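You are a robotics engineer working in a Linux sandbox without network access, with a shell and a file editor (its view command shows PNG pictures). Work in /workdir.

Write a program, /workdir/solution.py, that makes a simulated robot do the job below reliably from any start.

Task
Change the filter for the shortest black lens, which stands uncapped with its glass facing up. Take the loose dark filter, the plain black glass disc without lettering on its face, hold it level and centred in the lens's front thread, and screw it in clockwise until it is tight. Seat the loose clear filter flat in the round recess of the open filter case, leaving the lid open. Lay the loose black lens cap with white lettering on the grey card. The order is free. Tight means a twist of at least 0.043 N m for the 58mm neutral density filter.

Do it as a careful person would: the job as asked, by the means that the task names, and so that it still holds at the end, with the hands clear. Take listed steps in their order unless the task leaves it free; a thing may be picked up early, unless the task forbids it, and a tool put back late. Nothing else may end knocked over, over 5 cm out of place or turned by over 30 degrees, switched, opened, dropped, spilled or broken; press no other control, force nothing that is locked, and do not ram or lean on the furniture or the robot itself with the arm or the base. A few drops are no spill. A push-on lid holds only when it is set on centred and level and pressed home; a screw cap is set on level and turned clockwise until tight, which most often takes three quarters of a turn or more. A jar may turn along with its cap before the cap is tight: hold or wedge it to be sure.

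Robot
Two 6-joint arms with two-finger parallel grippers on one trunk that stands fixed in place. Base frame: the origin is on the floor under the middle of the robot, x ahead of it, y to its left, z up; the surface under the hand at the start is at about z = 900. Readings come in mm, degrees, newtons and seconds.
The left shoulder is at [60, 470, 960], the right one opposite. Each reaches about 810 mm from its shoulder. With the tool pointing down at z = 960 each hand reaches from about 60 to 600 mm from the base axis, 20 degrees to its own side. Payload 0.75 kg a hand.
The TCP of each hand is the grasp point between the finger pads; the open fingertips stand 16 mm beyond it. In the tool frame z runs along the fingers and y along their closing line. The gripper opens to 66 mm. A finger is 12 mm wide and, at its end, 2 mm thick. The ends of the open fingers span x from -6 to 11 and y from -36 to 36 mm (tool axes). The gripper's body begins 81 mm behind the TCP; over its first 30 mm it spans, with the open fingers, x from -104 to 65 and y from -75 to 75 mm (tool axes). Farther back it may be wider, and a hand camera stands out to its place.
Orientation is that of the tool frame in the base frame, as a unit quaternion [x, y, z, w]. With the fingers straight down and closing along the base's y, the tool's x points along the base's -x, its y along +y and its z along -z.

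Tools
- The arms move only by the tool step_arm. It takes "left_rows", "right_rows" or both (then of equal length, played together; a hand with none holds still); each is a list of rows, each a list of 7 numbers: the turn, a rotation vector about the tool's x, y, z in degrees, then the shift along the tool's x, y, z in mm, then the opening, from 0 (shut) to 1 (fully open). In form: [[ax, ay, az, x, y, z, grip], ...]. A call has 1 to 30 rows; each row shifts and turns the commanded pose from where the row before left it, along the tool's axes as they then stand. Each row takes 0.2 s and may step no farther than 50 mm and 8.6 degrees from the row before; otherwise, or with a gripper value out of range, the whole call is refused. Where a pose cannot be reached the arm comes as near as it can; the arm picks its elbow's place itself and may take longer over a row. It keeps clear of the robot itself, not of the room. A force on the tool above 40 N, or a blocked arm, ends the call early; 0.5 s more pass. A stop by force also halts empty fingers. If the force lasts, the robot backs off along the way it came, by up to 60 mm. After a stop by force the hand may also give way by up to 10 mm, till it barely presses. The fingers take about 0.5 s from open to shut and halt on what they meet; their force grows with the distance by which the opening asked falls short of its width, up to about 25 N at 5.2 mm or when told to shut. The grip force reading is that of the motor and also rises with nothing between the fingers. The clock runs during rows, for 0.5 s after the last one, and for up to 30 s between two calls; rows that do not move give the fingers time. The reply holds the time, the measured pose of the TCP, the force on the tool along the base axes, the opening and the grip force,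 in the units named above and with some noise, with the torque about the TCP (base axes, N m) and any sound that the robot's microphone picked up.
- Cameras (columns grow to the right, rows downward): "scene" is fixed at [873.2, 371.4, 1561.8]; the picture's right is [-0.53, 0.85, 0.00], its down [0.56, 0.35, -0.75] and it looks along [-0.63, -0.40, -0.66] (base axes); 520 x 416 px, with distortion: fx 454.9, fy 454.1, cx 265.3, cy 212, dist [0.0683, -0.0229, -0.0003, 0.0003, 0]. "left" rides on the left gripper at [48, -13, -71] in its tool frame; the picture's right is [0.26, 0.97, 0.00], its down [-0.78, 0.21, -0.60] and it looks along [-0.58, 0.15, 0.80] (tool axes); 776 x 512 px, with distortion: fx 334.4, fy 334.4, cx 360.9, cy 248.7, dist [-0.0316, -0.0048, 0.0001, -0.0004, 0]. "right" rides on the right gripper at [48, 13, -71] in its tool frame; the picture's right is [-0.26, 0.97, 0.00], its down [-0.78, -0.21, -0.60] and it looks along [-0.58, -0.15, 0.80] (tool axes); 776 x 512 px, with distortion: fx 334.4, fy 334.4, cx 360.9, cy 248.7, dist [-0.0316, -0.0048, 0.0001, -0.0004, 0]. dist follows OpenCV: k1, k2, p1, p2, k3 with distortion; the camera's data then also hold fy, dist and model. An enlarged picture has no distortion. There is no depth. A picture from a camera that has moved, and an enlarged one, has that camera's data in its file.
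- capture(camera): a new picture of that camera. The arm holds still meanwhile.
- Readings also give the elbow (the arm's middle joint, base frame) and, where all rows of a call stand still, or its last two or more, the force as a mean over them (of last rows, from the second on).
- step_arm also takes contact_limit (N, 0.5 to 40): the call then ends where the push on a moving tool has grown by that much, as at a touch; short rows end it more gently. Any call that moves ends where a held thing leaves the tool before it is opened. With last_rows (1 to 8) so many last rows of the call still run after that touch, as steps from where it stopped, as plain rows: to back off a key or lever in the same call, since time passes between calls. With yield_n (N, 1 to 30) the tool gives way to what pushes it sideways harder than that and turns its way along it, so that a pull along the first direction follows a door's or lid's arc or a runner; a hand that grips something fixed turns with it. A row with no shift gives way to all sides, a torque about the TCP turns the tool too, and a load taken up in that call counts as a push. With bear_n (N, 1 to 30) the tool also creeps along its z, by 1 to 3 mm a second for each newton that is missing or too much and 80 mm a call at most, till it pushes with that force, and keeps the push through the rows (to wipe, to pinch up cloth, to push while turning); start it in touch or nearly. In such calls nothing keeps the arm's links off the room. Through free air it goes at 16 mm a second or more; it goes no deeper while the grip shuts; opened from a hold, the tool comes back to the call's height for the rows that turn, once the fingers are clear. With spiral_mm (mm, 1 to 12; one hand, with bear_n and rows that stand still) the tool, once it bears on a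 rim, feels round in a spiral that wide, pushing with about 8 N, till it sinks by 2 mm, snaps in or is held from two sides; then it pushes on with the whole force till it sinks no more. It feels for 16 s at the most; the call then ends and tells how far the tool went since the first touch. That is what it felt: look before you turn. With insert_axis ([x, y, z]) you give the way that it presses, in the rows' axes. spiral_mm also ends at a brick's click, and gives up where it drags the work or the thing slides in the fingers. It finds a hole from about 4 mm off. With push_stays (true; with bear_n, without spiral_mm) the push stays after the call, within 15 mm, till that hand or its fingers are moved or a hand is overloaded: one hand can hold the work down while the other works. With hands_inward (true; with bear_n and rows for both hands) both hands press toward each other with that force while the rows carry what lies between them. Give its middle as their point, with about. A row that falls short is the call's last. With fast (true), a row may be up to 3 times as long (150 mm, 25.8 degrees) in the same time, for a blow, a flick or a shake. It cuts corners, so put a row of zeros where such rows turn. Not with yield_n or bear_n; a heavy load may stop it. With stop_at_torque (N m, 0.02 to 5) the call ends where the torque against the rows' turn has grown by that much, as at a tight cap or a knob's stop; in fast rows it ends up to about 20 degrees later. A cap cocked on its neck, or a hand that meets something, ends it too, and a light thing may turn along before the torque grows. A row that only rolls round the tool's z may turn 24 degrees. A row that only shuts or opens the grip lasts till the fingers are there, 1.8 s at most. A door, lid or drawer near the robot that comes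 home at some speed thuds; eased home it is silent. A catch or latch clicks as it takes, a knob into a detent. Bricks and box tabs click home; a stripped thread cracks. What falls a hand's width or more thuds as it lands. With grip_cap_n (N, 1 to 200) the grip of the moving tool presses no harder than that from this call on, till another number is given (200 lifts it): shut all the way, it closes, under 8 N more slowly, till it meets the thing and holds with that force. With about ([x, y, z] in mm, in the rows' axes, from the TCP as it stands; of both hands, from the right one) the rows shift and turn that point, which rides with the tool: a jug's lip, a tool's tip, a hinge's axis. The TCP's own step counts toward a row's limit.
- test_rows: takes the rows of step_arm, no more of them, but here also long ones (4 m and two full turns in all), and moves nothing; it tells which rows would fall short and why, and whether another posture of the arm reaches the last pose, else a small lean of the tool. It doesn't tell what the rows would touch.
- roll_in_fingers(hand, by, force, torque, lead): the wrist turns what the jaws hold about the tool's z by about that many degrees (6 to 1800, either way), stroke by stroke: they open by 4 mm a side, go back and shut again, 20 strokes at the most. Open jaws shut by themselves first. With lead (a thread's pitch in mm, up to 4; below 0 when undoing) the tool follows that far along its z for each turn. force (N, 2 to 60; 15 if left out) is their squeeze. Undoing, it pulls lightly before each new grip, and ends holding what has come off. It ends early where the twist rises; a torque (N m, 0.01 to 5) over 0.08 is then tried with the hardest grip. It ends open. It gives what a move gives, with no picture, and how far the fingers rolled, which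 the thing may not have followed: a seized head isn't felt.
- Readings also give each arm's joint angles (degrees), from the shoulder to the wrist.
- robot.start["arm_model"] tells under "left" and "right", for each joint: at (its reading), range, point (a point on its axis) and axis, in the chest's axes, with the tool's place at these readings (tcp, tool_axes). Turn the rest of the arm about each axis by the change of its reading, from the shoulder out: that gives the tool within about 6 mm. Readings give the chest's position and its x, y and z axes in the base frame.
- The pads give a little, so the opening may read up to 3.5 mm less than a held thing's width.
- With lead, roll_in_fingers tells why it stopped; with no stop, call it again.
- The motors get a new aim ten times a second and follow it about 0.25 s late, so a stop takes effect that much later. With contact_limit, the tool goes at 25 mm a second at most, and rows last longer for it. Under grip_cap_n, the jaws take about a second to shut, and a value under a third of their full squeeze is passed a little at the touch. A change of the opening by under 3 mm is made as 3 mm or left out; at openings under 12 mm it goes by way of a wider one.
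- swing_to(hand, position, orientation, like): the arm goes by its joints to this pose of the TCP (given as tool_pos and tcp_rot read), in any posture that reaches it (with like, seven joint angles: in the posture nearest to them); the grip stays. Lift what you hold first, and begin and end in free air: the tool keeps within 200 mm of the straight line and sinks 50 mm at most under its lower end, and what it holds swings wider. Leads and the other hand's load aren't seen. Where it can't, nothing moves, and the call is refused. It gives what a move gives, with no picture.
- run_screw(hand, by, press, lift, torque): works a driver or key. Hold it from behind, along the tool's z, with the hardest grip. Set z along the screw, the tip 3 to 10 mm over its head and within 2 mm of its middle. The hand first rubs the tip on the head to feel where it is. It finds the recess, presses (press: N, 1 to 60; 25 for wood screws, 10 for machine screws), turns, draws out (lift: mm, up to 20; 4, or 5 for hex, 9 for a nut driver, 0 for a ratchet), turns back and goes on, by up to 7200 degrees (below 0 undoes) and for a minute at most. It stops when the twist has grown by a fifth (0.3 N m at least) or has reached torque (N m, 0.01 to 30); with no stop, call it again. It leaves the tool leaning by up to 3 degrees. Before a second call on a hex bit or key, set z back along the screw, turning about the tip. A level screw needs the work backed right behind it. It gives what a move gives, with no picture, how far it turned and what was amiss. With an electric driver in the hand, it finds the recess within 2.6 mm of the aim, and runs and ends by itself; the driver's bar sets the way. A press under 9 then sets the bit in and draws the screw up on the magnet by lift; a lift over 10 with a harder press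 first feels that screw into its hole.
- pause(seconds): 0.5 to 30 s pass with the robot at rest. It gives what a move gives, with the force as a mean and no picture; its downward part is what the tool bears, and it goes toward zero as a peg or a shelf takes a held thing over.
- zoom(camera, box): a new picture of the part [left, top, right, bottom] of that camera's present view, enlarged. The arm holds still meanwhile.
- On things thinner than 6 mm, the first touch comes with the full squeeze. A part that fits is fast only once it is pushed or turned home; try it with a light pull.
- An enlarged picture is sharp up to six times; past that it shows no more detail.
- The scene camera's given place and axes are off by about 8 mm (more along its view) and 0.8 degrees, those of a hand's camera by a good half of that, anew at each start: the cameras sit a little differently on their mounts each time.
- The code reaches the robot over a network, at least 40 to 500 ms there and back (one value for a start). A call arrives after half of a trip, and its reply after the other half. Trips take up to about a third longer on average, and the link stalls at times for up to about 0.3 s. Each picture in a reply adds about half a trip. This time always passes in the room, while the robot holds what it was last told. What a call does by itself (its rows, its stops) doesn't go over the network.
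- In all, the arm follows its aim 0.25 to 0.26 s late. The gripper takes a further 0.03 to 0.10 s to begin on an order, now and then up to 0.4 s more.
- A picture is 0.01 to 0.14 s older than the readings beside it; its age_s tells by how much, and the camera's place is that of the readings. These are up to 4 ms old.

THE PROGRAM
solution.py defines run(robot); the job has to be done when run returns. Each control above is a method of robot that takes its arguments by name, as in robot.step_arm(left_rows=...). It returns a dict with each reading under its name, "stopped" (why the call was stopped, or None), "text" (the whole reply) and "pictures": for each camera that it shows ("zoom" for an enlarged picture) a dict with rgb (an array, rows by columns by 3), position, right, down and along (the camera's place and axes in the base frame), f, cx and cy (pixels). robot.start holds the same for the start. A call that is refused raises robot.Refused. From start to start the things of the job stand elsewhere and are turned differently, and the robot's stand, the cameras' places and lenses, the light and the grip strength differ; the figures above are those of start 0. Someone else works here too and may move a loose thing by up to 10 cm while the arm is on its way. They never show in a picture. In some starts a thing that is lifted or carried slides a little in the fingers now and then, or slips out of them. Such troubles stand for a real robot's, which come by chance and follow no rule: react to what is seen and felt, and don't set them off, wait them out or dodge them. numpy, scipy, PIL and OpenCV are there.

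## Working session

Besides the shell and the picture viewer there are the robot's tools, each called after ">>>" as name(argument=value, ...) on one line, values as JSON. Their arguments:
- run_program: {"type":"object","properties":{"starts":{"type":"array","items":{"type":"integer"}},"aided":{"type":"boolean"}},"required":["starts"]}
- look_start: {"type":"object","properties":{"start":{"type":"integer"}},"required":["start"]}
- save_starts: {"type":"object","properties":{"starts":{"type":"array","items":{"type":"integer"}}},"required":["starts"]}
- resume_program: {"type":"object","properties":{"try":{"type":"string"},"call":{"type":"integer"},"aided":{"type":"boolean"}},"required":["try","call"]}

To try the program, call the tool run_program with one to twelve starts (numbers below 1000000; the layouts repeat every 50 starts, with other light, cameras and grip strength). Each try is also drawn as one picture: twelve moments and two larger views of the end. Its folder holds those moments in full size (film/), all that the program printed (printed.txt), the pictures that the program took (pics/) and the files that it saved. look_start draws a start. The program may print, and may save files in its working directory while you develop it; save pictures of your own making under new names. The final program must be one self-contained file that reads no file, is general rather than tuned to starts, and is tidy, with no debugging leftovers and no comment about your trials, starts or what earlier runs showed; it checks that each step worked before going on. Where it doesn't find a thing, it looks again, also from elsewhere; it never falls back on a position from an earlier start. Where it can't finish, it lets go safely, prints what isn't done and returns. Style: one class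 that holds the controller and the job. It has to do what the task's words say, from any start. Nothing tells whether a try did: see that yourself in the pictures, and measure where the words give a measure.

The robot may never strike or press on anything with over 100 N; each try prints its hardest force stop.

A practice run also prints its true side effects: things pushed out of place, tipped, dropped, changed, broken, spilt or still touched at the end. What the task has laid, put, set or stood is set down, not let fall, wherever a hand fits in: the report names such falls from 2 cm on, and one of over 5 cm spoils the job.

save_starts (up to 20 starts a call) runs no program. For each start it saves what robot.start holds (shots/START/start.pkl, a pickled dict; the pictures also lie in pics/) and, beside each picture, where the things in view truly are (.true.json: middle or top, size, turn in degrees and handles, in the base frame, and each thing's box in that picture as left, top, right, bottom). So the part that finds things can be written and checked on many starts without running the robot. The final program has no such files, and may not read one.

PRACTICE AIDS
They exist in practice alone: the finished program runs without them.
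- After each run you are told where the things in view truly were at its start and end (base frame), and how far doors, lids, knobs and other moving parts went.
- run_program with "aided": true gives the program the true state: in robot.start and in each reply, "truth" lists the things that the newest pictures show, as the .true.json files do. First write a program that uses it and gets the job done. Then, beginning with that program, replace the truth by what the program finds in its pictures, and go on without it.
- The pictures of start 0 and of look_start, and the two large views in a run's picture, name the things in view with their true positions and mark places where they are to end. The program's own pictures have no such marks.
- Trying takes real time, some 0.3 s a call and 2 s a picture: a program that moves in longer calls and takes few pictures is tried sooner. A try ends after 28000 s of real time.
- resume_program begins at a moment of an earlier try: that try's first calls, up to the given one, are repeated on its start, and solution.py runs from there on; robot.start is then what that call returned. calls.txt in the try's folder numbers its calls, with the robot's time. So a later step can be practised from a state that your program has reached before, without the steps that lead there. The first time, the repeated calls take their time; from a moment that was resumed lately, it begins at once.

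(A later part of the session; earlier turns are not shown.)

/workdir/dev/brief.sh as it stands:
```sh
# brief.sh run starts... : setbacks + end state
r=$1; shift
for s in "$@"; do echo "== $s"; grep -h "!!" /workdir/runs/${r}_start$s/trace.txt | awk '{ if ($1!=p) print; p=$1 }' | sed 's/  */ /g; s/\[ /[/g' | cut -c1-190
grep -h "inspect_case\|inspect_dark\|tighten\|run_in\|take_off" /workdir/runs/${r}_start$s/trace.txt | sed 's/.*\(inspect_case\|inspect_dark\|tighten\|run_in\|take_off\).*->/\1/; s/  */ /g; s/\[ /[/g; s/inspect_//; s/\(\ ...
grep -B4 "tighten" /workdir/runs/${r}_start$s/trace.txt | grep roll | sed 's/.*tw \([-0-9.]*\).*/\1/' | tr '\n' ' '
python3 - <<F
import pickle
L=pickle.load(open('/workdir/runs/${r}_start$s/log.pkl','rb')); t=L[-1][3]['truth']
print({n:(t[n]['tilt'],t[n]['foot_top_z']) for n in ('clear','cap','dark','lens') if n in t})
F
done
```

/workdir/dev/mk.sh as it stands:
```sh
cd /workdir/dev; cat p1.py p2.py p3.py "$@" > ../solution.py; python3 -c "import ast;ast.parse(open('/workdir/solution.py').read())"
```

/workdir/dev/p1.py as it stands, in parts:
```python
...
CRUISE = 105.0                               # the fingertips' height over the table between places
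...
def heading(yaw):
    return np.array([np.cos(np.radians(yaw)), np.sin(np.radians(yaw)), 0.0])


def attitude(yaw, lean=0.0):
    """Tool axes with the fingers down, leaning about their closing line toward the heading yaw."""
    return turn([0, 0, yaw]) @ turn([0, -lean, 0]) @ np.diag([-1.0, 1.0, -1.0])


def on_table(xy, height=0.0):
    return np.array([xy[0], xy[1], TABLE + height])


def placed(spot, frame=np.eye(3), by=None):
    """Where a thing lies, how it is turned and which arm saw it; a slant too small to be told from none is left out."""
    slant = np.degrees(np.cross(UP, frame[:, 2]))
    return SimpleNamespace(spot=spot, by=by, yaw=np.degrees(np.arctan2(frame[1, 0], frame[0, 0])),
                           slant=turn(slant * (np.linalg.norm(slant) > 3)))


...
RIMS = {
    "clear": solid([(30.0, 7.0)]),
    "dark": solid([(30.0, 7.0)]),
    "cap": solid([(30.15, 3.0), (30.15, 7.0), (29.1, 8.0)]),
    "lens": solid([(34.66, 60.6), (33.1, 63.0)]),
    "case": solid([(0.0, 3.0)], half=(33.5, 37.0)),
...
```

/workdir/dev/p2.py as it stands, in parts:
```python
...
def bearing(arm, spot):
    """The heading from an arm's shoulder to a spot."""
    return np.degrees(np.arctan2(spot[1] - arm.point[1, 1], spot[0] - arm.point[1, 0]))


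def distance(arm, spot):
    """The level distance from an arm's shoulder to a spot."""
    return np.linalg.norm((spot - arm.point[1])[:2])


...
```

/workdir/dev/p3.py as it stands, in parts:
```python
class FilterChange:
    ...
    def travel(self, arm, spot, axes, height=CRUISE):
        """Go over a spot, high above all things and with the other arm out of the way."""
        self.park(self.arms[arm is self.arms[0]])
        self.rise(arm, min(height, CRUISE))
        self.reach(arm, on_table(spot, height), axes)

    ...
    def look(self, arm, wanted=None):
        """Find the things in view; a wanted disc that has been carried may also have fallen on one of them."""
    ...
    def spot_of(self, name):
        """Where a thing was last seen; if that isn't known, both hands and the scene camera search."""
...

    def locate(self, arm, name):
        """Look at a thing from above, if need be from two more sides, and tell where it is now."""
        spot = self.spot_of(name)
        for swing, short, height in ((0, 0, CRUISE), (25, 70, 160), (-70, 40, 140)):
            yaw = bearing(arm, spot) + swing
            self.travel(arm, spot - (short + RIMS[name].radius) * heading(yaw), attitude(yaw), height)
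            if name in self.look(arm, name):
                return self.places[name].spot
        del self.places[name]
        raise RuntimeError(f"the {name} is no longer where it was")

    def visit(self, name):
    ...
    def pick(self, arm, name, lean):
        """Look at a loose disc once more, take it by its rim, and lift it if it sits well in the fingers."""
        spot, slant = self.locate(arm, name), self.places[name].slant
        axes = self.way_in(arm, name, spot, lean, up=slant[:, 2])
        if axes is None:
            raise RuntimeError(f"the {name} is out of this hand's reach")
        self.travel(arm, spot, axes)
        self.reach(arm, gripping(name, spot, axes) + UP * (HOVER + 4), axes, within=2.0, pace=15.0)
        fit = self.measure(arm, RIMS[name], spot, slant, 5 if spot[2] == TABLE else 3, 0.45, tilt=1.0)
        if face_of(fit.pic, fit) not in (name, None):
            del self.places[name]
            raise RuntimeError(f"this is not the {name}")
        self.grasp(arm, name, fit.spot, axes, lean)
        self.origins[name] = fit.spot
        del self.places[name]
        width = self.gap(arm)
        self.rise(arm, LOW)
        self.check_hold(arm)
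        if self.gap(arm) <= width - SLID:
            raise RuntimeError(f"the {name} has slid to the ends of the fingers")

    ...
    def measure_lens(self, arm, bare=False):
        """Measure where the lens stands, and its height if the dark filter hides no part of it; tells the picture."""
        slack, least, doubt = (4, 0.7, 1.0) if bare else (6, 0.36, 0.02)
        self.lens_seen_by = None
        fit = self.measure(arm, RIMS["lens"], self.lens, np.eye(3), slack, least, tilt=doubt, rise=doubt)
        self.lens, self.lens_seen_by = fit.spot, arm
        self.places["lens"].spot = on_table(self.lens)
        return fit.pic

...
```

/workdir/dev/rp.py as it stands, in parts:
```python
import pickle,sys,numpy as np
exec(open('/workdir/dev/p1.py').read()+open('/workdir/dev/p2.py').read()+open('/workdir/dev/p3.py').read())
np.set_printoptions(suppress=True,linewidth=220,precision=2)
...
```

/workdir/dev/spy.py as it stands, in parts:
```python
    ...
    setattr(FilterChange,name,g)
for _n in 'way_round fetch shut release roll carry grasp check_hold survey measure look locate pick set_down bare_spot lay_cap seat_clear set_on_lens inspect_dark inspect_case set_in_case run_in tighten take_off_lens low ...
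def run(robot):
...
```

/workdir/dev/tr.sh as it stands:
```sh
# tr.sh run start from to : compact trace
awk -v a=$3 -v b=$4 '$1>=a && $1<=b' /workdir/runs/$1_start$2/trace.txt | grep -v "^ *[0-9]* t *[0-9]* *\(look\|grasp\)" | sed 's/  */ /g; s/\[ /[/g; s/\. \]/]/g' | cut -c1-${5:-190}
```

```bash
cd /workdir; python3 - <<'F'
def sub(path, old, new, n=1):
    s=open(path).read(); assert s.count(old)==n, (path, old, s.count(old)); open(path,'w').write(s.replace(old,new))
p3='/workdir/dev/p3.py'
sub(p3,'''    def locate(self, arm, name):
        """Look at a thing from above, if need be from two more sides, and tell where it is now."""
        spot = self.spot_of(name)
        for swing, short, height in ((0, 0, CRUISE), (25, 70, 160), (-70, 40, 140)):
            yaw = bearing(arm, spot) + swing
            self.travel(arm, spot - (short + RIMS[name].radius) * heading(yaw), attitude(yaw), height)
            if name in self.look(arm, name):
                return self.places[name].spot
        del self.places[name]
        raise RuntimeError(f"the {name} is no longer where it was")
''','''    def sight(self, arm, name):
        """Look at a thing from above, if need be from two more sides; tells whether it was there."""
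        spot = self.spot_of(name)
        for swing, short, height in ((0, 0, CRUISE), (25, 70, 160), (-70, 40, 140)):
            yaw = bearing(arm, spot) + swing
            self.travel(arm, spot - (short + RIMS[name].radius) * heading(yaw), attitude(yaw), height)
            if name in self.look(arm, name):
                return True
        return False

    def locate(self, arm, name):
        """Where a thing is now."""
        if not self.sight(arm, name):
            del self.places[name]
            raise RuntimeError(f"the {name} is no longer where it was")
        return self.places[name].spot
''')
sub(p3,'''        """Look at a loose disc once more, take it by its rim, and lift it if it sits well in the fingers."""
''','''        """Look at a loose disc once more, and at the lens that it may have to pass; take it by its rim and lift it."""
        lens = self.places.get("lens")
        if lens and lens.by is not arm and distance(arm, lens.spot) < 650:
            self.sight(arm, "lens")
''')
F
awk 'length>120' dev/p[123].py; sh dev/tr.sh 046 44 225 310 170 | grep -v "shut" | head -40;  sh dev/tr.sh 046 14 195 262 170 | grep -v "shut" | head -50
```

```text
226 t 439 locate right dark [8] -> [446.5 -19.1 900] 
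231 t 447 measure right dark [446.5 -19.1 900] [1] -> fit [446.1 -19.13 900.7 ] up [-0.01 -0.28] sh 0.98 dark[450, -20]/-90/0/900
243 t 463 measure right dark [444.7 -19.5 920.3] [1] -> fit [444.39 -21.29 920.11] up [-0.9 -2.55] sh 0.71 dark[449, -21]/-90/1/919
243 t 463 check_hold right [1] -> foot [2.63 0.33 3.26]
243 t 463 pick right dark 12 [25] -> 
243 t 463 way_round right [290. 0. 900.] [0] -> sure False from [445. -20. 924.] lens [384. 81. 900.] lens[380, 80]/-90/0/908
246 t 477 set_down right [290. 0. 900.] [3] -> !! the dark has slipped out 
246 t 477 fetch dark left 0 [28] -> !! the dark has slipped out 
246 t 477 screw_in_dark [35] -> !! the dark has slipped out 
248 t 480 release right [1] -> tip [363.3 -8.9 1005.5] tilt [6.4 14.2] q5 -17 gap 65.8 Fz 2.7 tw -0.015
251 t 484 locate right dark [3] -> [405. -3.1 900] 
260 t 511 measure left lens [384.1 81.4 900.7] [1] -> fit [384.3 81.54 900.75] up [-0.17 -0.29] sh 0.92 lens[380, 80]/-90/0/908
260 t 511 bare_spot dark right 8 right 12 right 16 left 0 [0] -> [290. 0. 900.] right 8 
268 t 531 locate right dark [8] -> [404.5 -3.1 900] 
273 t 540 measure right dark [404.5 -3.1 900] [1] -> fit [403.77 -2.05 900.4 ] up [0.1 -0.55] sh 0.97 dark[408, -3]/-94/0/900
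302 t 574 measure right dark [402.9 -4.3 920.9] [1] -> fit [402.11 -4.49 921.19] up [-0.7 -1.45] sh 0.75 dark[406, -5]/-94/1/920
302 t 574 check_hold right [1] -> foot [0.1 -0.12 2.67]
302 t 574 pick right dark 8 [42] -> 
302 t 574 way_round right [290. 0. 900.] [0] -> [290. 0. 926.] sure True from [402. -5. 924.] lens [384. 82. 900.] lens[380, 80]/-90/0/908
306 t 581 carry right [290. 0. 912.] [2] -> tip [288.5 -0.2 915.5] tilt [3.5 7.2] q5 -0 gap 58.8 Fz -1.9 tw 0.021
308 t 584 carry right [290. 0. 902.] [2] -> tip [290.1 -0.9 905.1] tilt [3.4 6.9] q5 -1 gap 58.8 Fz -2.3 tw -0.008
309 t 586 release right [1] -> tip [290.1 -0.7 905] tilt [3.4 6.9] q5 -1 gap 66.0 Fz 1.1 tw 0.005 lens[380, 80]/-90/0/908 dark[294, -1]/-129/0/900
199 t 400 locate right dark [6] -> [454.9 -169.4 900] 
204 t 410 measure right dark [454.9 -169.4 900] [1] -> fit [454.61 -169.8 900.17] up [0.14 -0.7 ] sh 1.00 dark[450, -170]/-90/0/900
213 t 424 measure right dark [455. -170.1 921.7] [1] -> fit [454.85 -170.51 922.01] up [0.14 -0.39] sh 0.91 dark[450, -171]/-90/0/921
213 t 424 check_hold right [1] -> foot [0.48 -0.04 3.71]
213 t 424 pick right dark 0 [20] -> 
213 t 424 fetch dark right 0 [20] -> right 0 
216 t 432 screw_in_dark [32] -> !! the dark has slipped out 
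221 t 440 release right [1] -> tip [384.6 -70.4 1006.9] tilt [0.4 0.4] q5 -49 gap 65.8 Fz -1.5 tw -0.032
230 t 456 locate right dark [9] -> !! the dark is no longer where it was 
238 t 474 measure right lens [384.6 -69.9 900.8] [3] -> fit [384.29 -69.71 900.75] up [0. -0.] sh 0.67 dark[387, -68]/-64/0/963 lens[380, -70]/-90/0/908
238 t 474 inspect_dark right [3] -> [6.9 2.4 0] 
247 t 488 take_off_lens right [6.9 2.4 0] [9] -> 
252 t 494 measure right lens [384.3 -69.7 900.8] [1] -> fit [384.5 -69.72 900.75] up [-0. -0.] sh 0.79 dark[380, -71]/-64/0/980 lens[380, -70]/-90/0/908
252 t 494 measure right dark [385. -70.9 980.7] [0] -> fit [384.75 -71.15 981.15] up [0.13 -0.37] sh 0.78 dark[380, -71]/-64/0/980 lens[380, -70]/-90/0/908
252 t 494 check_hold right shape [0] -> foot [-0.3 0.1 0.95]
254 t 498 carry right [384.5 -69.7 970.7] [2] -> tip [383.9 -68.8 971.7] tilt [-0. -0.1] q5 -165 gap 58.6 Fz -2.1 tw -0.004
257 t 501 carry right [384.5 -69.7 965.2] [3] -> tip [385.3 -69.2 967.8] tilt [0.2 0.1] q5 -165 gap 58.6 Fz 3.6 tw 0.024
259 t 505 roll right 66 11.5 [1] -> 65.6 tip [384.7 -70.3 964.6] tilt [-0.1 -0.4] q5 -99 gap 58.6 Fz 16.8 tw 0.027 lens[379, -70]/-89/0/908 dark[379, -70]/-130/0/963
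261 t 508 release right [1] -> tip [384.2 -71. 965] tilt [-0.1 -0.6] q5 -99 gap 66.0 Fz 1.0 tw 0.016 lens[379, -71]/-89/0/908 dark[379, -71]/-130/0/963
261 t 508 run_in right [4] -> 65.5992770882842
261 t 508 set_on_lens right [14] -> 
```

```bash
cd /workdir; python3 - <<'F'
def sub(path, old, new, n=1):
    s=open(path).read(); assert s.count(old)==n, (path, old, s.count(old)); open(path,'w').write(s.replace(old,new))
p3='/workdir/dev/p3.py'
sub(p3,'''        self.places["lens"].spot = on_table(self.lens)
''','''        self.places["lens"] = placed(on_table(self.lens), by=arm)
''')
F
sed -i "s/for _n in 'way_round fetch/for _n in 'sight way_round fetch/" dev/spy.py; sh dev/mk.sh spy.py
```

```text
(no output)
```

>>> run_program(starts=[63,64,75,77,94,9,11,33], aided=true)

```text
start 63: the program ran to its end; ended at 651 s after 354 calls; force stops 0; side effects: none; picture: runs/047_start63/film.png
truly, at the start (base frame, mm): standard prime lens middle [380.0, -20.0, 936.0], turned -90.0 degrees; 58mm UV filter middle [388.0, 173.0, 903.0], turned 67.0 degrees; 58mm UV filter case top [381.0, 304.0, 903.0], turned -108.0 degrees; standard prime front cap middle [386.0, -198.0, 904.0], turned -55.0 degrees; plastic grey card middle [576.0, 122.0, 901.0], turned 109.0 degrees; standard lens focus ring middle [380.0, -20.0, 949.0], turned to 0.0 degrees (shut 0.0, open 110.0); standard prime rear cap middle [380.0, -20.0, 907.0], turned -90.0 degrees; 58mm neutral density filter middle [450.0, -120.0, 903.0], turned -90.0 degrees; 58mm UV filter case lid middle [306.0, 328.0, 905.0], turned to 175.0 degrees (shut 0.0, open 175.0); 58mm UV filter case middle [381.0, 304.0, 904.0], turned -108.0 degrees; 58mm neutral density filter case lid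 middle [650.0, -127.0, 922.0], turned to -0.0 degrees (shut 0.0, open 175.0); 58mm neutral density filter case middle [652.0, -127.0, 913.0], turned -71.0 degrees
truly, at the end (base frame, mm): standard prime lens middle [359.0, -45.0, 936.0], turned -110.0 degrees; 58mm UV filter middle [381.0, 304.0, 907.0], turned 60.0 degrees; 58mm UV filter case top [381.0, 304.0, 903.0], turned -108.0 degrees; standard prime front cap middle [576.0, 121.0, 906.0], turned -57.0 degrees; plastic grey card middle [576.0, 122.0, 901.0], turned 109.0 degrees; 58mm UV filter case lid middle [306.0, 328.0, 905.0], turned to 175.0 degrees (shut 0.0, open 175.0); 58mm UV filter case middle [381.0, 304.0, 904.0], turned -108.0 degrees
truly, parts that move: standard lens focus ring turns from 0 (shut) to 110 (open) degrees: 0 at the start, 0 to 0 on the way, 0 at the end; 58mm UV filter case lid turns from 0 (shut) to 175 (open) degrees: 175 at the start, 175 to 175 on the way, 175 at the end; 58mm neutral density filter case lid turns from 0 (shut) to 175 (open) degrees: -0 at the start, -0 to -0 on the way, -0 at the end; 58mm polarizing filter case lid turns from 0 (shut) to 175 (open) degrees: -0 at the start, -0 to -0 on the way, -0 at the end; 58mm polarizer ring turns from 0 (shut) to 360 (open) degrees: 0 at the start, 0 to 0 on the way, 0 at the end; 82mm UV filter case lid turns from 0 (shut) to 175 (open) degrees: -0 at the start, -0 to -0 on the way, -0 at the end; 77mm polarizing filter case lid turns from 0 (shut) to 175 (open) degrees: -0 at the start, -0 to -0 on the way, -0 at the end; 77mm polarizer ring turns from 0 (shut) to 360 (open) degrees: -0 at the start, -0 to -0 on the way, -0 at the end

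start 64: the program ran to its end; ended at 638 s after 297 calls; force stops 0; side effects: none; picture: runs/047_start64/film.png
truly, at the start (base frame, mm): standard prime lens middle [380.0, -70.0, 936.0], turned -90.0 degrees; 58mm UV filter middle [376.0, 163.0, 903.0], turned 23.0 degrees; 58mm UV filter case top [515.0, 309.0, 903.0], turned 44.0 degrees; standard prime front cap middle [331.0, -345.0, 904.0], turned 155.0 degrees; plastic grey card middle [509.0, -28.0, 901.0], turned -161.0 degrees; standard lens focus ring middle [380.0, -70.0, 949.0], turned to 0.0 degrees (shut 0.0, open 110.0); standard prime rear cap middle [380.0, -70.0, 907.0], turned -90.0 degrees; 58mm neutral density filter middle [450.0, -170.0, 903.0], turned -90.0 degrees; 58mm UV filter case middle [515.0, 309.0, 904.0], turned 44.0 degrees; 58mm UV filter case lid middle [570.0, 253.0, 905.0], turned to 175.0 degrees (shut 0.0, open 175.0); 58mm neutral density filter case lid middle [650.0, -177.0, 922.0], turned to -0.0 degrees (shut 0.0, open 175.0); 58mm neutral density filter case middle [652.0, -177.0, 913.0], turned -71.0 degrees
truly, at the end (base frame, mm): standard prime lens middle [380.0, -70.0, 936.0], turned -96.0 degrees; 58mm UV filter middle [515.0, 309.0, 907.0], turned 63.0 degrees; 58mm UV filter case top [515.0, 309.0, 903.0], turned 44.0 degrees; standard prime front cap middle [508.0, -30.0, 906.0], turned -140.0 degrees; plastic grey card middle [509.0, -28.0, 901.0], turned -161.0 degrees; 58mm UV filter case middle [515.0, 309.0, 904.0], turned 44.0 degrees; standard prime focus switch middle [381.0, -108.0, 931.0], slid to 0.0 (shut 0.0, open 4.0)
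truly, parts that move: standard lens focus ring turns from 0 (shut) to 110 (open) degrees: 0 at the start, 0 to 0 on the way, 0 at the end; 58mm UV filter case lid turns from 0 (shut) to 175 (open) degrees: 175 at the start, 175 to 175 on the way, 175 at the end; 58mm neutral density filter case lid turns from 0 (shut) to 175 (open) degrees: -0 at the start, -0 to -0 on the way, -0 at the end; 58mm polarizing filter case lid turns from 0 (shut) to 175 (open) degrees: -0 at the start, -0 to -0 on the way, -0 at the end; 58mm polarizer ring turns from 0 (shut) to 360 (open) degrees: 0 at the start, 0 to 0 on the way, 0 at the end; 82mm UV filter case lid turns from 0 (shut) to 175 (open) degrees: -0 at the start, -0 to -0 on the way, -0 at the end; standard prime focus switch slides from 0 (shut) to 4 (open) mm: 0 at the start, 0 to 0 on the way, 0 at the end; 77mm polarizing filter case lid turns from 0 (shut) to 175 (open) degrees: -0 at the start, -0 to -0 on the way, -0 at the end
Trying to lay the cap on the card: there is no way to lay the cap down

start 75: the program ran to its end; ended at 517 s after 294 calls; force stops 0; side effects: none; picture: runs/047_start75/film.png
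truly, at the start (base frame, mm): standard prime lens middle [380.0, -70.0, 936.0], turned -90.0 degrees; 58mm UV filter middle [407.0, 134.0, 903.0], turned -131.0 degrees; 58mm UV filter case top [477.0, 399.0, 903.0], turned 122.0 degrees; standard prime front cap middle [299.0, -298.0, 904.0], turned -150.0 degrees; plastic grey card middle [541.0, -31.0, 901.0], turned 126.0 degrees; standard lens focus ring middle [380.0, -70.0, 949.0], turned to 0.0 degrees (shut 0.0, open 110.0); standard prime rear cap middle [380.0, -70.0, 907.0], turned -90.0 degrees; 58mm neutral density filter middle [450.0, -170.0, 903.0], turned -90.0 degrees; 58mm neutral density filter case lid middle [650.0, -177.0, 922.0], turned to -0.0 degrees (shut 0.0, open 175.0); 58mm neutral density filter case middle [652.0, -177.0, 913.0], turned -71.0 degrees; 58mm UV filter case middle [477.0, 399.0, 904.0], turned 122.0 degrees; 77mm polarizing filter case lid middle [711.0, -155.0, 923.0], turned to -0.0 degrees (shut 0.0, open 175.0); 77mm polarizer ring middle [711.0, -155.0, 920.0], turned to -0.0 degrees (shut 0.0, open 360.0)
truly, at the end (base frame, mm): standard prime lens middle [378.0, -73.0, 936.0], turned -99.0 degrees; 58mm UV filter middle [477.0, 399.0, 907.0], turned -97.0 degrees; 58mm UV filter case top [477.0, 399.0, 903.0], turned 122.0 degrees; standard prime front cap middle [539.0, -32.0, 906.0], turned -159.0 degrees; plastic grey card middle [541.0, -31.0, 901.0], turned 126.0 degrees; 58mm UV filter case middle [477.0, 399.0, 904.0], turned 122.0 degrees; 58mm UV filter case lid middle [544.0, 441.0, 905.0], turned to 175.0 degrees (shut 0.0, open 175.0)
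truly, parts that move: standard lens focus ring turns from 0 (shut) to 110 (open) degrees: 0 at the start, 0 to 0 on the way, 0 at the end; 58mm neutral density filter case lid turns from 0 (shut) to 175 (open) degrees: -0 at the start, -0 to -0 on the way, -0 at the end; 77mm polarizing filter case lid turns from 0 (shut) to 175 (open) degrees: -0 at the start, -0 to -0 on the way, -0 at the end; 77mm polarizer ring turns from 0 (shut) to 360 (open) degrees: -0 at the start, -0 to -0 on the way, -0 at the end; 58mm UV filter case lid turns from 0 (shut) to 175 (open) degrees: 175 at the start, 175 to 175 on the way, 175 at the end; 58mm polarizing filter case lid turns from 0 (shut) to 175 (open) degrees: -0 at the start, -0 to -0 on the way, -0 at the end; 58mm polarizer ring turns from 0 (shut) to 360 (open) degrees: 0 at the start, 0 to 0 on the way, 0 at the end; 82mm UV filter case lid turns from 0 (shut) to 175 (open) degrees: -0 at the start, -0 to -0 on the way, -0 at the end

start 77: the program ran to its end; ended at 624 s after 391 calls; force stops 0; side effects: none; picture: runs/047_start77/film.png
truly, at the start (base frame, mm): standard prime lens middle [380.0, -20.0, 936.0], turned -90.0 degrees; 58mm UV filter middle [395.0, 182.0, 903.0], turned 69.0 degrees; 58mm UV filter case top [452.0, 383.0, 903.0], turned 50.0 degrees; standard prime front cap middle [302.0, -126.0, 904.0], turned -16.0 degrees; plastic grey card middle [616.0, 138.0, 901.0], turned 178.0 degrees; standard lens focus ring middle [380.0, -20.0, 949.0], turned to 0.0 degrees (shut 0.0, open 110.0); standard prime rear cap middle [380.0, -20.0, 907.0], turned -90.0 degrees; 58mm neutral density filter middle [450.0, -120.0, 903.0], turned -90.0 degrees; 58mm UV filter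 case middle [452.0, 383.0, 904.0], turned 50.0 degrees; 58mm UV filter case lid middle [512.0, 332.0, 905.0], turned to 175.0 degrees (shut 0.0, open 175.0); 58mm neutral density filter case lid middle [650.0, -127.0, 922.0], turned to -0.0 degrees (shut 0.0, open 175.0); 58mm neutral density filter case middle [652.0, -126.0, 913.0], turned -71.0 degrees
truly, at the end (base frame, mm): standard prime lens middle [360.0, -51.0, 936.0], turned -105.0 degrees; 58mm UV filter middle [452.0, 383.0, 907.0], turned 113.0 degrees; 58mm UV filter case top [452.0, 383.0, 903.0], turned 50.0 degrees; standard prime front cap middle [615.0, 137.0, 906.0], turned 5.0 degrees; plastic grey card middle [616.0, 138.0, 901.0], turned 178.0 degrees; 58mm UV filter case middle [452.0, 383.0, 904.0], turned 50.0 degrees; 58mm UV filter case lid middle [512.0, 332.0, 905.0], turned to 175.0 degrees (shut 0.0, open 175.0)
truly, parts that move: standard lens focus ring turns from 0 (shut) to 110 (open) degrees: 0 at the start, 0 to 0 on the way, 0 at the end; 58mm UV filter case lid turns from 0 (shut) to 175 (open) degrees: 175 at the start, 175 to 175 on the way, 175 at the end; 58mm neutral density filter case lid turns from 0 (shut) to 175 (open) degrees: -0 at the start, -0 to -0 on the way, -0 at the end; 58mm polarizing filter case lid turns from 0 (shut) to 175 (open) degrees: -0 at the start, -0 to -0 on the way, -0 at the end; 58mm polarizer ring turns from 0 (shut) to 360 (open) degrees: 0 at the start, 0 to 0 on the way, 0 at the end; 82mm UV filter case lid turns from 0 (shut) to 175 (open) degrees: -0 at the start, -0 to -0 on the way, -0 at the end; 77mm polarizing filter case lid turns from 0 (shut) to 175 (open) degrees: -0 at the start, -0 to -0 on the way, -0 at the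 end; 77mm polarizer ring turns from 0 (shut) to 360 (open) degrees: -0 at the start, -0 to -0 on the way, -0 at the end
Trying to lay the cap on the card: a thing isn't where it was expected
Trying to lay the cap on the card: the cap is out of this hand's reach

start 94: the program ran to its end; ended at 581 s after 363 calls; force stops 0; side effects: none; picture: runs/047_start94/film.png
truly, at the start (base frame, mm): standard prime lens middle [380.0, 80.0, 936.0], turned -90.0 degrees; 58mm UV filter middle [372.0, 279.0, 903.0], turned -84.0 degrees; 58mm UV filter case top [381.0, 446.0, 903.0], turned -39.0 degrees; standard prime front cap middle [289.0, -141.0, 904.0], turned 45.0 degrees; plastic grey card middle [613.0, 160.0, 901.0], turned 13.0 degrees; 58mm UV filter case lid middle [331.0, 385.0, 905.0], turned to 175.0 degrees (shut 0.0, open 175.0); 58mm UV filter case middle [381.0, 446.0, 904.0], turned -39.0 degrees; standard lens focus ring middle [380.0, 80.0, 949.0], turned to 0.0 degrees (shut 0.0, open 110.0); standard prime rear cap middle [380.0, 80.0, 907.0], turned -90.0 degrees; 58mm neutral density filter middle [450.0, -20.0, 903.0], turned -90.0 degrees
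truly, at the end (base frame, mm): standard prime lens middle [379.0, 80.0, 936.0], turned -96.0 degrees; 58mm UV filter middle [381.0, 446.0, 907.0], turned -42.0 degrees; 58mm UV filter case top [381.0, 446.0, 903.0], turned -39.0 degrees; standard prime front cap middle [610.0, 161.0, 906.0], turned 85.0 degrees; plastic grey card middle [613.0, 160.0, 901.0], turned 13.0 degrees; 58mm UV filter case lid middle [331.0, 385.0, 905.0], turned to 175.0 degrees (shut 0.0, open 175.0); 58mm UV filter case middle [381.0, 446.0, 904.0], turned -39.0 degrees; 58mm neutral density filter middle [379.0, 80.0, 965.0], turned -10.0 degrees; standard lens focus ring middle [379.0, 80.0, 949.0], turned to 0.0 degrees (shut 0.0, open 110.0)
truly, parts that move: 58mm UV filter case lid turns from 0 (shut) to 175 (open) degrees: 175 at the start, 175 to 175 on the way, 175 at the end; standard lens focus ring turns from 0 (shut) to 110 (open) degrees: 0 at the start, 0 to 0 on the way, 0 at the end; 58mm neutral density filter case lid turns from 0 (shut) to 175 (open) degrees: -0 at the start, -0 to -0 on the way, -0 at the end; 77mm polarizing filter case lid turns from 0 (shut) to 175 (open) degrees: -0 at the start, -0 to -0 on the way, -0 at the end; 77mm polarizer ring turns from 0 (shut) to 360 (open) degrees: -0 at the start, -0 to -0 on the way, -0 at the end; 58mm polarizing filter case lid turns from 0 (shut) to 175 (open) degrees: -0 at the start, -0 to -0 on the way, -0 at the end; 58mm polarizer ring turns from 0 (shut) to 360 (open) degrees: 0 at the start, 0 to 0 on the way, 0 at the end; 77mm UV filter case lid turns from 0 (shut) to 175 (open) degrees: -0 at the start, -0 to -0 on the way, -0 at the end

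start 9: the program ran to its end; ended at 497 s after 271 calls; force stops 0; side effects: none; picture: runs/047_start9/film.png
truly, at the start (base frame, mm): standard prime lens middle [380.0, -120.0, 936.0], turned -90.0 degrees; 58mm UV filter middle [407.0, 65.0, 903.0], turned -121.0 degrees; 58mm UV filter case top [352.0, 237.0, 903.0], turned -91.0 degrees; standard prime front cap middle [290.0, -253.0, 904.0], turned -120.0 degrees; plastic grey card middle [513.0, -56.0, 901.0], turned 13.0 degrees; standard lens focus ring middle [380.0, -120.0, 949.0], turned to 0.0 degrees (shut 0.0, open 110.0); standard prime rear cap middle [380.0, -120.0, 907.0], turned -90.0 degrees; 58mm neutral density filter middle [450.0, -220.0, 903.0], turned -90.0 degrees; 58mm UV filter case lid middle [273.0, 238.0, 905.0], turned to 175.0 degrees (shut 0.0, open 175.0); 58mm UV filter case middle [352.0, 237.0, 904.0], turned -91.0 degrees; 58mm neutral density filter case lid middle [650.0, -227.0, 922.0], turned to -0.0 degrees (shut 0.0, open 175.0); 58mm neutral density filter case middle [652.0, -226.0, 913.0], turned -71.0 degrees; 77mm polarizing filter case lid middle [711.0, -205.0, 923.0], turned to -0.0 degrees (shut 0.0, open 175.0); 77mm polarizer ring middle [711.0, -205.0, 920.0], turned to -0.0 degrees (shut 0.0, open 360.0); 77mm polarizing filter middle [712.0, -205.0, 916.0], turned -56.0 degrees
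truly, at the end (base frame, mm): standard prime lens middle [378.0, -122.0, 936.0], turned -97.0 degrees; 58mm UV filter middle [352.0, 237.0, 907.0], turned -110.0 degrees; 58mm UV filter case top [352.0, 237.0, 903.0], turned -91.0 degrees; standard prime front cap middle [512.0, -56.0, 906.0], turned -133.0 degrees; plastic grey card middle [513.0, -56.0, 901.0], turned 13.0 degrees; 58mm UV filter case lid middle [273.0, 238.0, 905.0], turned to 175.0 degrees (shut 0.0, open 175.0); 58mm UV filter case middle [352.0, 237.0, 904.0], turned -91.0 degrees; standard prime focus switch middle [378.0, -160.0, 931.0], slid to 0.0 (shut 0.0, open 4.0); 58mm neutral density filter middle [378.0, -122.0, 965.0], turned 22.0 degrees; standard lens focus ring middle [378.0, -122.0, 949.0], turned to 0.0 degrees (shut 0.0, open 110.0); standard prime rear cap middle [378.0, -122.0, 907.0], turned -97.0 degrees
truly, parts that move: standard lens focus ring turns from 0 (shut) to 110 (open) degrees: 0 at the start, 0 to 0 on the way, 0 at the end; 58mm UV filter case lid turns from 0 (shut) to 175 (open) degrees: 175 at the start, 175 to 175 on the way, 175 at the end; 58mm neutral density filter case lid turns from 0 (shut) to 175 (open) degrees: -0 at the start, -0 to -0 on the way, -0 at the end; 77mm polarizing filter case lid turns from 0 (shut) to 175 (open) degrees: -0 at the start, -0 to -0 on the way, -0 at the end; 77mm polarizer ring turns from 0 (shut) to 360 (open) degrees: -0 at the start, -0 to -0 on the way, -0 at the end; 58mm polarizing filter case lid turns from 0 (shut) to 175 (open) degrees: -0 at the start, -0 to -0 on the way, -0 at the end; 58mm polarizer ring turns from 0 (shut) to 360 (open) degrees: 0 at the start, 0 to 0 on the way, 0 at the end; 82mm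 UV filter case lid turns from 0 (shut) to 175 (open) degrees: -0 at the start, -0 to -0 on the way, -0 at the end

start 11: the program ran to its end; ended at 570 s after 347 calls; force stops 0; side effects: none; picture: runs/047_start11/film.png
truly, at the start (base frame, mm): standard prime lens middle [430.0, -120.0, 936.0], turned -90.0 degrees; 58mm UV filter middle [424.0, 84.0, 903.0], turned 81.0 degrees; 58mm UV filter case top [500.0, 255.0, 903.0], turned 10.0 degrees; standard prime front cap middle [525.0, -309.0, 904.0], turned -1.0 degrees; plastic grey card middle [592.0, 94.0, 901.0], turned -161.0 degrees; standard lens focus ring middle [430.0, -120.0, 949.0], turned to 0.0 degrees (shut 0.0, open 110.0); standard prime rear cap middle [430.0, -120.0, 907.0], turned -90.0 degrees; 58mm neutral density filter middle [500.0, -220.0, 903.0], turned -90.0 degrees; 58mm UV filter case lid middle [514.0, 177.0, 905.0], turned to 175.0 degrees (shut 0.0, open 175.0); 58mm UV filter case middle [500.0, 255.0, 904.0], turned 10.0 degrees
truly, at the end (base frame, mm): standard prime lens middle [429.0, -120.0, 936.0], turned -111.0 degrees; 58mm UV filter middle [500.0, 255.0, 907.0], turned 88.0 degrees; 58mm UV filter case top [500.0, 255.0, 903.0], turned 10.0 degrees; standard prime front cap middle [590.0, 95.0, 906.0], turned 110.0 degrees; plastic grey card middle [592.0, 94.0, 901.0], turned -161.0 degrees; 58mm UV filter case middle [500.0, 255.0, 904.0], turned 10.0 degrees; standard prime focus switch middle [420.0, -157.0, 931.0], slid to 0.0 (shut 0.0, open 4.0); 58mm neutral density filter middle [429.0, -120.0, 965.0], turned 9.0 degrees; standard lens focus ring middle [429.0, -120.0, 949.0], turned to 0.0 degrees (shut 0.0,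 open 110.0)
truly, parts that move: standard lens focus ring turns from 0 (shut) to 110 (open) degrees: 0 at the start, 0 to 0 on the way, 0 at the end; 58mm UV filter case lid turns from 0 (shut) to 175 (open) degrees: 175 at the start, 175 to 175 on the way, 175 at the end; 58mm polarizing filter case lid turns from 0 (shut) to 175 (open) degrees: -0 at the start, -0 to -0 on the way, -0 at the end; 58mm polarizer ring turns from 0 (shut) to 360 (open) degrees: 0 at the start, 0 to 0 on the way, 0 at the end; 82mm UV filter case lid turns from 0 (shut) to 175 (open) degrees: -0 at the start, -0 to -0 on the way, -0 at the end; 58mm neutral density filter case lid turns from 0 (shut) to 175 (open) degrees: -0 at the start, -0 to -0 on the way, -0 at the end; 77mm polarizing filter case lid turns from 0 (shut) to 175 (open) degrees: -0 at the start, -0 to -0 on the way, -0 at the end; 77mm polarizer ring turns from 0 (shut) to 360 (open) degrees: -0 at the start, -0 to -0 on the way, -0 at the end
Trying to seat the clear filter in the case: a thing isn't where it was expected
Trying to seat the clear filter in the case: the clear is out of this hand's reach

start 33: the program ran to its end; ended at 508 s after 305 calls; force stops 0; side effects: none; picture: runs/047_start33/film.png
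truly, at the start (base frame, mm): standard prime lens middle [380.0, -170.0, 936.0], turned -90.0 degrees; 58mm UV filter middle [384.0, 45.0, 903.0], turned 12.0 degrees; 58mm UV filter case top [412.0, 237.0, 903.0], turned 167.0 degrees; standard prime front cap middle [326.0, -268.0, 904.0], turned -165.0 degrees; plastic grey card middle [556.0, -128.0, 901.0], turned -143.0 degrees; standard lens focus ring middle [380.0, -170.0, 949.0], turned to 0.0 degrees (shut 0.0, open 110.0); standard prime rear cap middle [380.0, -170.0, 907.0], turned -90.0 degrees; 58mm neutral density filter middle [450.0, -270.0, 903.0], turned -90.0 degrees; 58mm UV filter case lid middle [430.0, 314.0, 905.0], turned to 175.0 degrees (shut 0.0, open 175.0); 58mm UV filter case middle [412.0, 237.0, 904.0], turned 167.0 degrees; 58mm neutral density filter case lid middle [650.0, -277.0, 922.0], turned to -0.0 degrees (shut 0.0, open 175.0); 58mm neutral density filter case middle [652.0, -277.0, 913.0], turned -71.0 degrees; 77mm polarizing filter case lid middle [711.0, -255.0, 923.0], turned to -0.0 degrees (shut 0.0, open 175.0); 77mm polarizer ring middle [711.0, -255.0, 920.0], turned to -0.0 degrees (shut 0.0, open 360.0); 77mm polarizing filter middle [712.0, -255.0, 916.0], turned -56.0 degrees; 77mm polarizing filter case middle [713.0, -255.0, 914.0], turned -71.0 degrees
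truly, at the end (base frame, mm): standard prime lens middle [376.0, -174.0, 936.0], turned -97.0 degrees; 58mm UV filter middle [412.0, 236.0, 907.0], turned 9.0 degrees; 58mm UV filter case top [412.0, 237.0, 903.0], turned 167.0 degrees; standard prime front cap middle [555.0, -129.0, 906.0], turned -168.0 degrees; plastic grey card middle [556.0, -128.0, 901.0], turned -143.0 degrees; 58mm UV filter case lid middle [430.0, 314.0, 905.0], turned to 175.0 degrees (shut 0.0, open 175.0); standard prime focus switch middle [377.0, -212.0, 931.0], slid to 0.0 (shut 0.0, open 4.0); 58mm neutral density filter middle [376.0, -174.0, 965.0], turned 11.0 degrees; 58mm UV filter case middle [412.0, 237.0, 904.0], turned 167.0 degrees; standard lens focus ring middle [376.0, -174.0, 949.0], turned to 0.0 degrees (shut 0.0, open 110.0); standard prime rear cap middle [376.0, -174.0, 907.0], turned -97.0 degrees
truly, parts that move: standard lens focus ring turns from 0 (shut) to 110 (open) degrees: 0 at the start, 0 to 0 on the way, 0 at the end; 58mm UV filter case lid turns from 0 (shut) to 175 (open) degrees: 175 at the start, 175 to 175 on the way, 175 at the end; 58mm neutral density filter case lid turns from 0 (shut) to 175 (open) degrees: -0 at the start, -0 to -0 on the way, -0 at the end; 77mm polarizing filter case lid turns from 0 (shut) to 175 (open) degrees: -0 at the start, -0 to -0 on the way, -0 at the end; 77mm polarizer ring turns from 0 (shut) to 360 (open) degrees: -0 at the start, -0 to -0 on the way, -0 at the end; 58mm polarizing filter case lid turns from 0 (shut) to 175 (open) degrees: -0 at the start, -0 to -0 on the way, -0 at the end; 58mm polarizer ring turns from 0 (shut) to 360 (open) degrees: 0 at the start, 0 to 0 on the way, 0 at the end;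 82mm UV filter case lid turns from 0 (shut) to 175 (open) degrees: -0 at the start, -0 to -0 on the way, -0 at the end
Trying to seat the clear filter in the case: the clear has slipped out
Trying to seat the clear filter in the case: the clear is no longer where it was
```

```bash
cd /workdir; sh dev/brief.sh 047 63 64 75 77 94 9 11 33 | cut -c1-330; grep -h "way_round\|sight . *[a-z]* lens" runs/047_start*/trace.txt | sed 's/  */ /g; s/\[ /[/g' | cut -c1-170; python3 dev/tw.py 'runs/04[67]_start*'
```

```text
== 63
case [-0.2 -0.2 0. ] [-0.2 0.1 0. ] ;run_in 65.7;dark [0.1 -0.2 -1. ] ;dark [0.3 0. -1.3] ;run_in 395.0;dark [0. -0. -1.5] ;run_in 699.5;dark [0. 0.2 -1.7] ;tighten False 723.3;dark [0.1 0.1 -1.7] ;tighten True 746.4;dark [0.1 0.1 -1.6] ;
0.069 0.065 0.116 0.106 0.151 0.218 {'clear': (0, [903.0, 910.0]), 'cap': (0, [902.0, 910.0]), 'dark': (0, [962.0, 969.0]), 'lens': (0, [908.0, 963.0])}
== 64
101 t 216 set_down right [512.4 -29.2 902. ] [0] -> !! there is no way to lay the cap down 
case [0.2 -0.1 0. ] [0.2 0.2 0. ] ;run_in 329.4;dark [-0. -0. -1.4] ;run_in 658.7;dark [0. 0. -1.8] ;tighten True 737.6;dark [0. -0. -1.9] ;
0.134 0.137 0.126 {'clear': (0, [903.0, 910.0]), 'cap': (0, [902.0, 910.0]), 'dark': (0, [962.0, 969.0]), 'lens': (0, [908.0, 963.0])}
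== 75
case [0.3 -0.2 0. ] [0.3 0.1 -0. ] ;run_in 329.5;dark [0.1 0. -1.1] ;run_in 526.8;dark [0. 0. -1.5] ;run_in 699.6;dark [0. 0.1 -1.7] ;tighten True 726.7;dark [0. -0.1 -2. ] ;
0.111 0.142 0.188 {'clear': (0, [903.0, 910.0]), 'cap': (0, [902.0, 910.0]), 'dark': (0, [962.0, 969.0]), 'lens': (0, [908.0, 963.0])}
== 77
 95 t 161 measure left cap [290.8 -129.5 900. ] [1] -> !! a thing isn't where it was expected 
105 t 180 pick left cap 24 [3] -> !! the cap is out of this hand's reach 
case [0.1 0.1 0. ] [0.1 0.4 0. ] ;dark [0.1 -0.1 -1.2] ;run_in 329.3;dark [0. -0.1 -1.2] ;run_in 329.3;dark [0. 0. -1.] ;run_in 526.9;dark [0.1 -0. -1.5] ;run_in 526.9;dark [0.1 -0. -1.6] ;run_in 664.8;dark [-0. 0. -1.9] ;tighten True 751.8;dark [0.1 -0.1 -2.1] ;
0.099 0.198 0.155 {'clear': (0, [903.0, 910.0]), 'cap': (0, [902.0, 910.0]), 'dark': (0, [962.0, 969.0]), 'lens': (0, [908.0, 963.0])}
== 94
case [-0.5 -0.1 0. ] [-0.6 0.4 -0. ] ;run_in 329.3;dark [0.2 0.1 -1.2] ;run_in 658.6;dark [-0. 0.2 -2.2] ;tighten True 725.7;dark [0.1 0. -1.9] ;
0.152 0.122 0.151 {'clear': (0, [903.0, 910.0]), 'cap': (0, [902.0, 910.0]), 'dark': (0, [962.0, 969.0]), 'lens': (0, [908.0, 963.0])}
== 9
case [-0.1 -0. 0. ] [-0.2 0.2 -0. ] ;run_in 329.7;dark [0. -0. -1.] ;run_in 659.1;dark [0. -0. -1.6] ;tighten True 725.8;dark [0.1 -0. -1.8] ;
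0.100 0.161 0.171 {'clear': (0, [903.0, 910.0]), 'cap': (0, [902.0, 910.0]), 'dark': (0, [962.0, 969.0]), 'lens': (0, [908.0, 963.0])}
== 11
157 t 268 measure left clear [427.2 79.6 900. ] [1] -> !! a thing isn't where it was expected 
165 t 281 pick left clear 0 [3] -> !! the clear is out of this hand's reach 
case [0.3 -0.5 -0. ] [0.3 -0.3 0. ] ;run_in 329.5;dark [-0. 0. -1.] ;run_in 658.9;dark [0. -0. -1.7] ;tighten True 739.2;dark [0.1 -0. -1.8] ;
0.130 0.127 0.148 {'clear': (0, [903.0, 910.0]), 'cap': (0, [902.0, 910.0]), 'dark': (0, [962.0, 969.0]), 'lens': (0, [908.0, 963.0])}
== 33
144 t 241 seat_clear [23] -> !! the clear has slipped out 
158 t 260 locate left clear [9] -> !! the clear is no longer where it was 
case [-1.5 -3.8 0. ] [-1.4 -3.2 0. ] ;case [-0.5 -0.5 0. ] [-0.3 -0.2 0. ] ;run_in 329.2;dark [0.1 -0.1 -0.7] ;run_in 592.8;dark [0. -0.1 -1.6] ;run_in 699.2;dark [-0.1 -0.2 -1.8] ;tighten True 724.9;dark [0. -0.1 -1.8] ;
0.103 0.121 0.176 {'clear': (0, [903.0, 910.0]), 'cap': (0, [902.0, 910.0]), 'dark': (0, [962.0, 969.0]), 'lens': (0, [908.0, 963.0])}
100 t 173 way_round right [320. 0. 900.] [0] -> [320. -200. 926.] [320. 0. 926.] sure True from [522. -305. 926.] lens [421. -118. 900.] lens[430, -120]/-90/0/908
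130 t 229 way_round left [594.1 87.9 902. ] [0] -> [594.1 87.9 926. ] sure True from [331. -10. 927.] lens [433. -128. 900.] lens[430, -120]/-90/0/908
185 t 308 way_round left [320. 0. 900.] [0] -> [320. 0. 926.] sure True from [466. 26. 929.] lens [433. -128. 900.] lens[430, -120]/-90/0/908
213 t 344 way_round left [505.1 249.6 900. ] [0] -> [505.1 249.6 926. ] sure True from [322. -4. 924.] lens [432. -127. 900.] lens[430, -120]/-90/0/908
237 t 387 sight right lens [5] -> True 
104 t 172 way_round right [560.1 -138.7 902. ] [0] -> sure True from [333. -270. 926.] lens [386. -176. 900.] lens[380, -170]/-90/0/908
143 t 237 way_round left [417.4 234. 900. ] [0] -> [417.4 234. 926. ] sure False from [391. 40. 927.] lens [386. -176. 900.] lens[380, -170]/-90/0/908
197 t 326 sight right lens [5] -> True 
 99 t 196 sight right lens [5] -> True 
122 t 228 way_round right [300. -90. 900.] [0] -> [300. -90. 926.] sure True from [403. -212. 927.] lens [399. -37. 900.] lens[380, -20]/-90/0/908
137 t 263 sight left lens [6] -> True 
155 t 290 way_round left [584.1 121.7 902. ] [0] -> [320. 70. 926.] [584.1 121.7 926. ] sure True from [296. -77. 926.] lens [389. -20. 900.] lens[380, -20]/-90/0/908
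199 t 361 way_round left [388.8 303.8 900. ] [0] -> [388.8 303.8 926. ] sure True from [400. 170. 926.] lens [389. -20. 900.] lens[380, -20]/-90/0/908
224 t 410 sight right lens [7] -> True 
 87 t 188 sight right lens [3] -> True 
125 t 266 way_round right [512.4 -29.1 902. ] [0] -> [410. -260. 926.] [512.4 -29.1 926. ] sure True from [339. -342. 927.] lens [384. -71. 900.] lens[380, -70]/-90/0/908
154 t 332 sight left lens [6] -> True 
169 t 359 way_round left [512.5 290.2 900. ] [0] -> [512.5 290.2 926. ] sure True from [370. 146. 924.] lens [365. -85. 900.] lens[380, -70]/-90/0/908
203 t 424 sight right lens [5] -> True 
 93 t 162 sight right lens [6] -> True 
108 t 186 way_round right [538. -22.9 902. ] [0] -> [470. -230. 926.] [538. -22.9 926. ] sure True from [305. -290. 927.] lens [378. -62. 900.] lens[380, -70]/-90/0/908
138 t 242 sight left lens [3] -> True 
154 t 265 way_round left [484.4 389.7 900. ] [0] -> [484.4 389.7 926. ] sure True from [413. 124. 925.] lens [379. -76. 900.] lens[380, -70]/-90/0/908
177 t 308 sight right lens [5] -> True 
 87 t 150 sight left lens [3] -> True 
113 t 202 sight right lens [5] -> True 
128 t 223 way_round right [270. -80. 900.] [0] -> [270. -80. 926.] sure True from [293. -183. 926.] lens [386. -24. 900.] lens[380, -20]/-90/0/908
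143 t 252 sight left lens [6] -> True 
163 t 277 way_round left [605.9 132.8 902. ] [0] -> [290. 40. 926.] [605.9 132.8 926. ] sure True from [257. -82. 926.] lens [371. -25. 900.] lens[380, -20]/-90/0/908
200 t 334 way_round left [443.4 379.3 900. ] [0] -> [443.4 379.3 926. ] sure True from [389. 175. 926.] lens [371. -25. 900.] lens[380, -20]/-90/0/908
223 t 373 sight right lens [5] -> True 
109 t 191 way_round right [524.6 -65. 902. ] [0] -> [500. -290. 948.] [524.6 -65. 948. ] sure True from [302. -255. 926.] lens [393. -126. 900.] lens[380, -120]/-90/0/908
148 t 263 way_round left [354. 241.1 900. ] [0] -> [354. 241.1 926. ] sure False from [412. 67. 927.] lens [393. -126. 900.] lens[380, -120]/-90/0/908
176 t 312 sight right lens [7] -> True 
129 t 226 sight left lens [3] -> True 
160 t 258 way_round left [614.7 162. 902. ] [0] -> [290. 220. 926.] [614.7 162. 926. ] sure True from [294. -140. 925.] lens [384. 82. 900.] lens[380, 80]/-90/0/908
194 t 315 way_round left [382.1 447.3 900. ] [0] -> [382.1 447.3 926. ] sure True from [379. 279. 924.] lens [384. 82. 900.] lens[380, 80]/-90/0/908
230 t 358 sight left lens [3] -> True 
242 t 386 sight right lens [8] -> True 
259 t 407 way_round right [290. 0. 900.] [0] -> [290. 0. 926.] sure True from [447. -18. 928.] lens [377. 81. 900.] lens[380, 80]/-90/0/908
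274 t 436 sight left lens [6] -> True Traceback (most recent call last):
  File "/workdir/dev/tw.py", line 21, in <module>
    m=(r[:,0]>=a)&(r[:,0]<b); print(a,b,m.sum(),'%.3f %.3f'%(r[m,2].mean(),r[m,2].std()))
       ~^^^^^
IndexError: too many indices for array: array is 1-dimensional, but 2 were indexed
```

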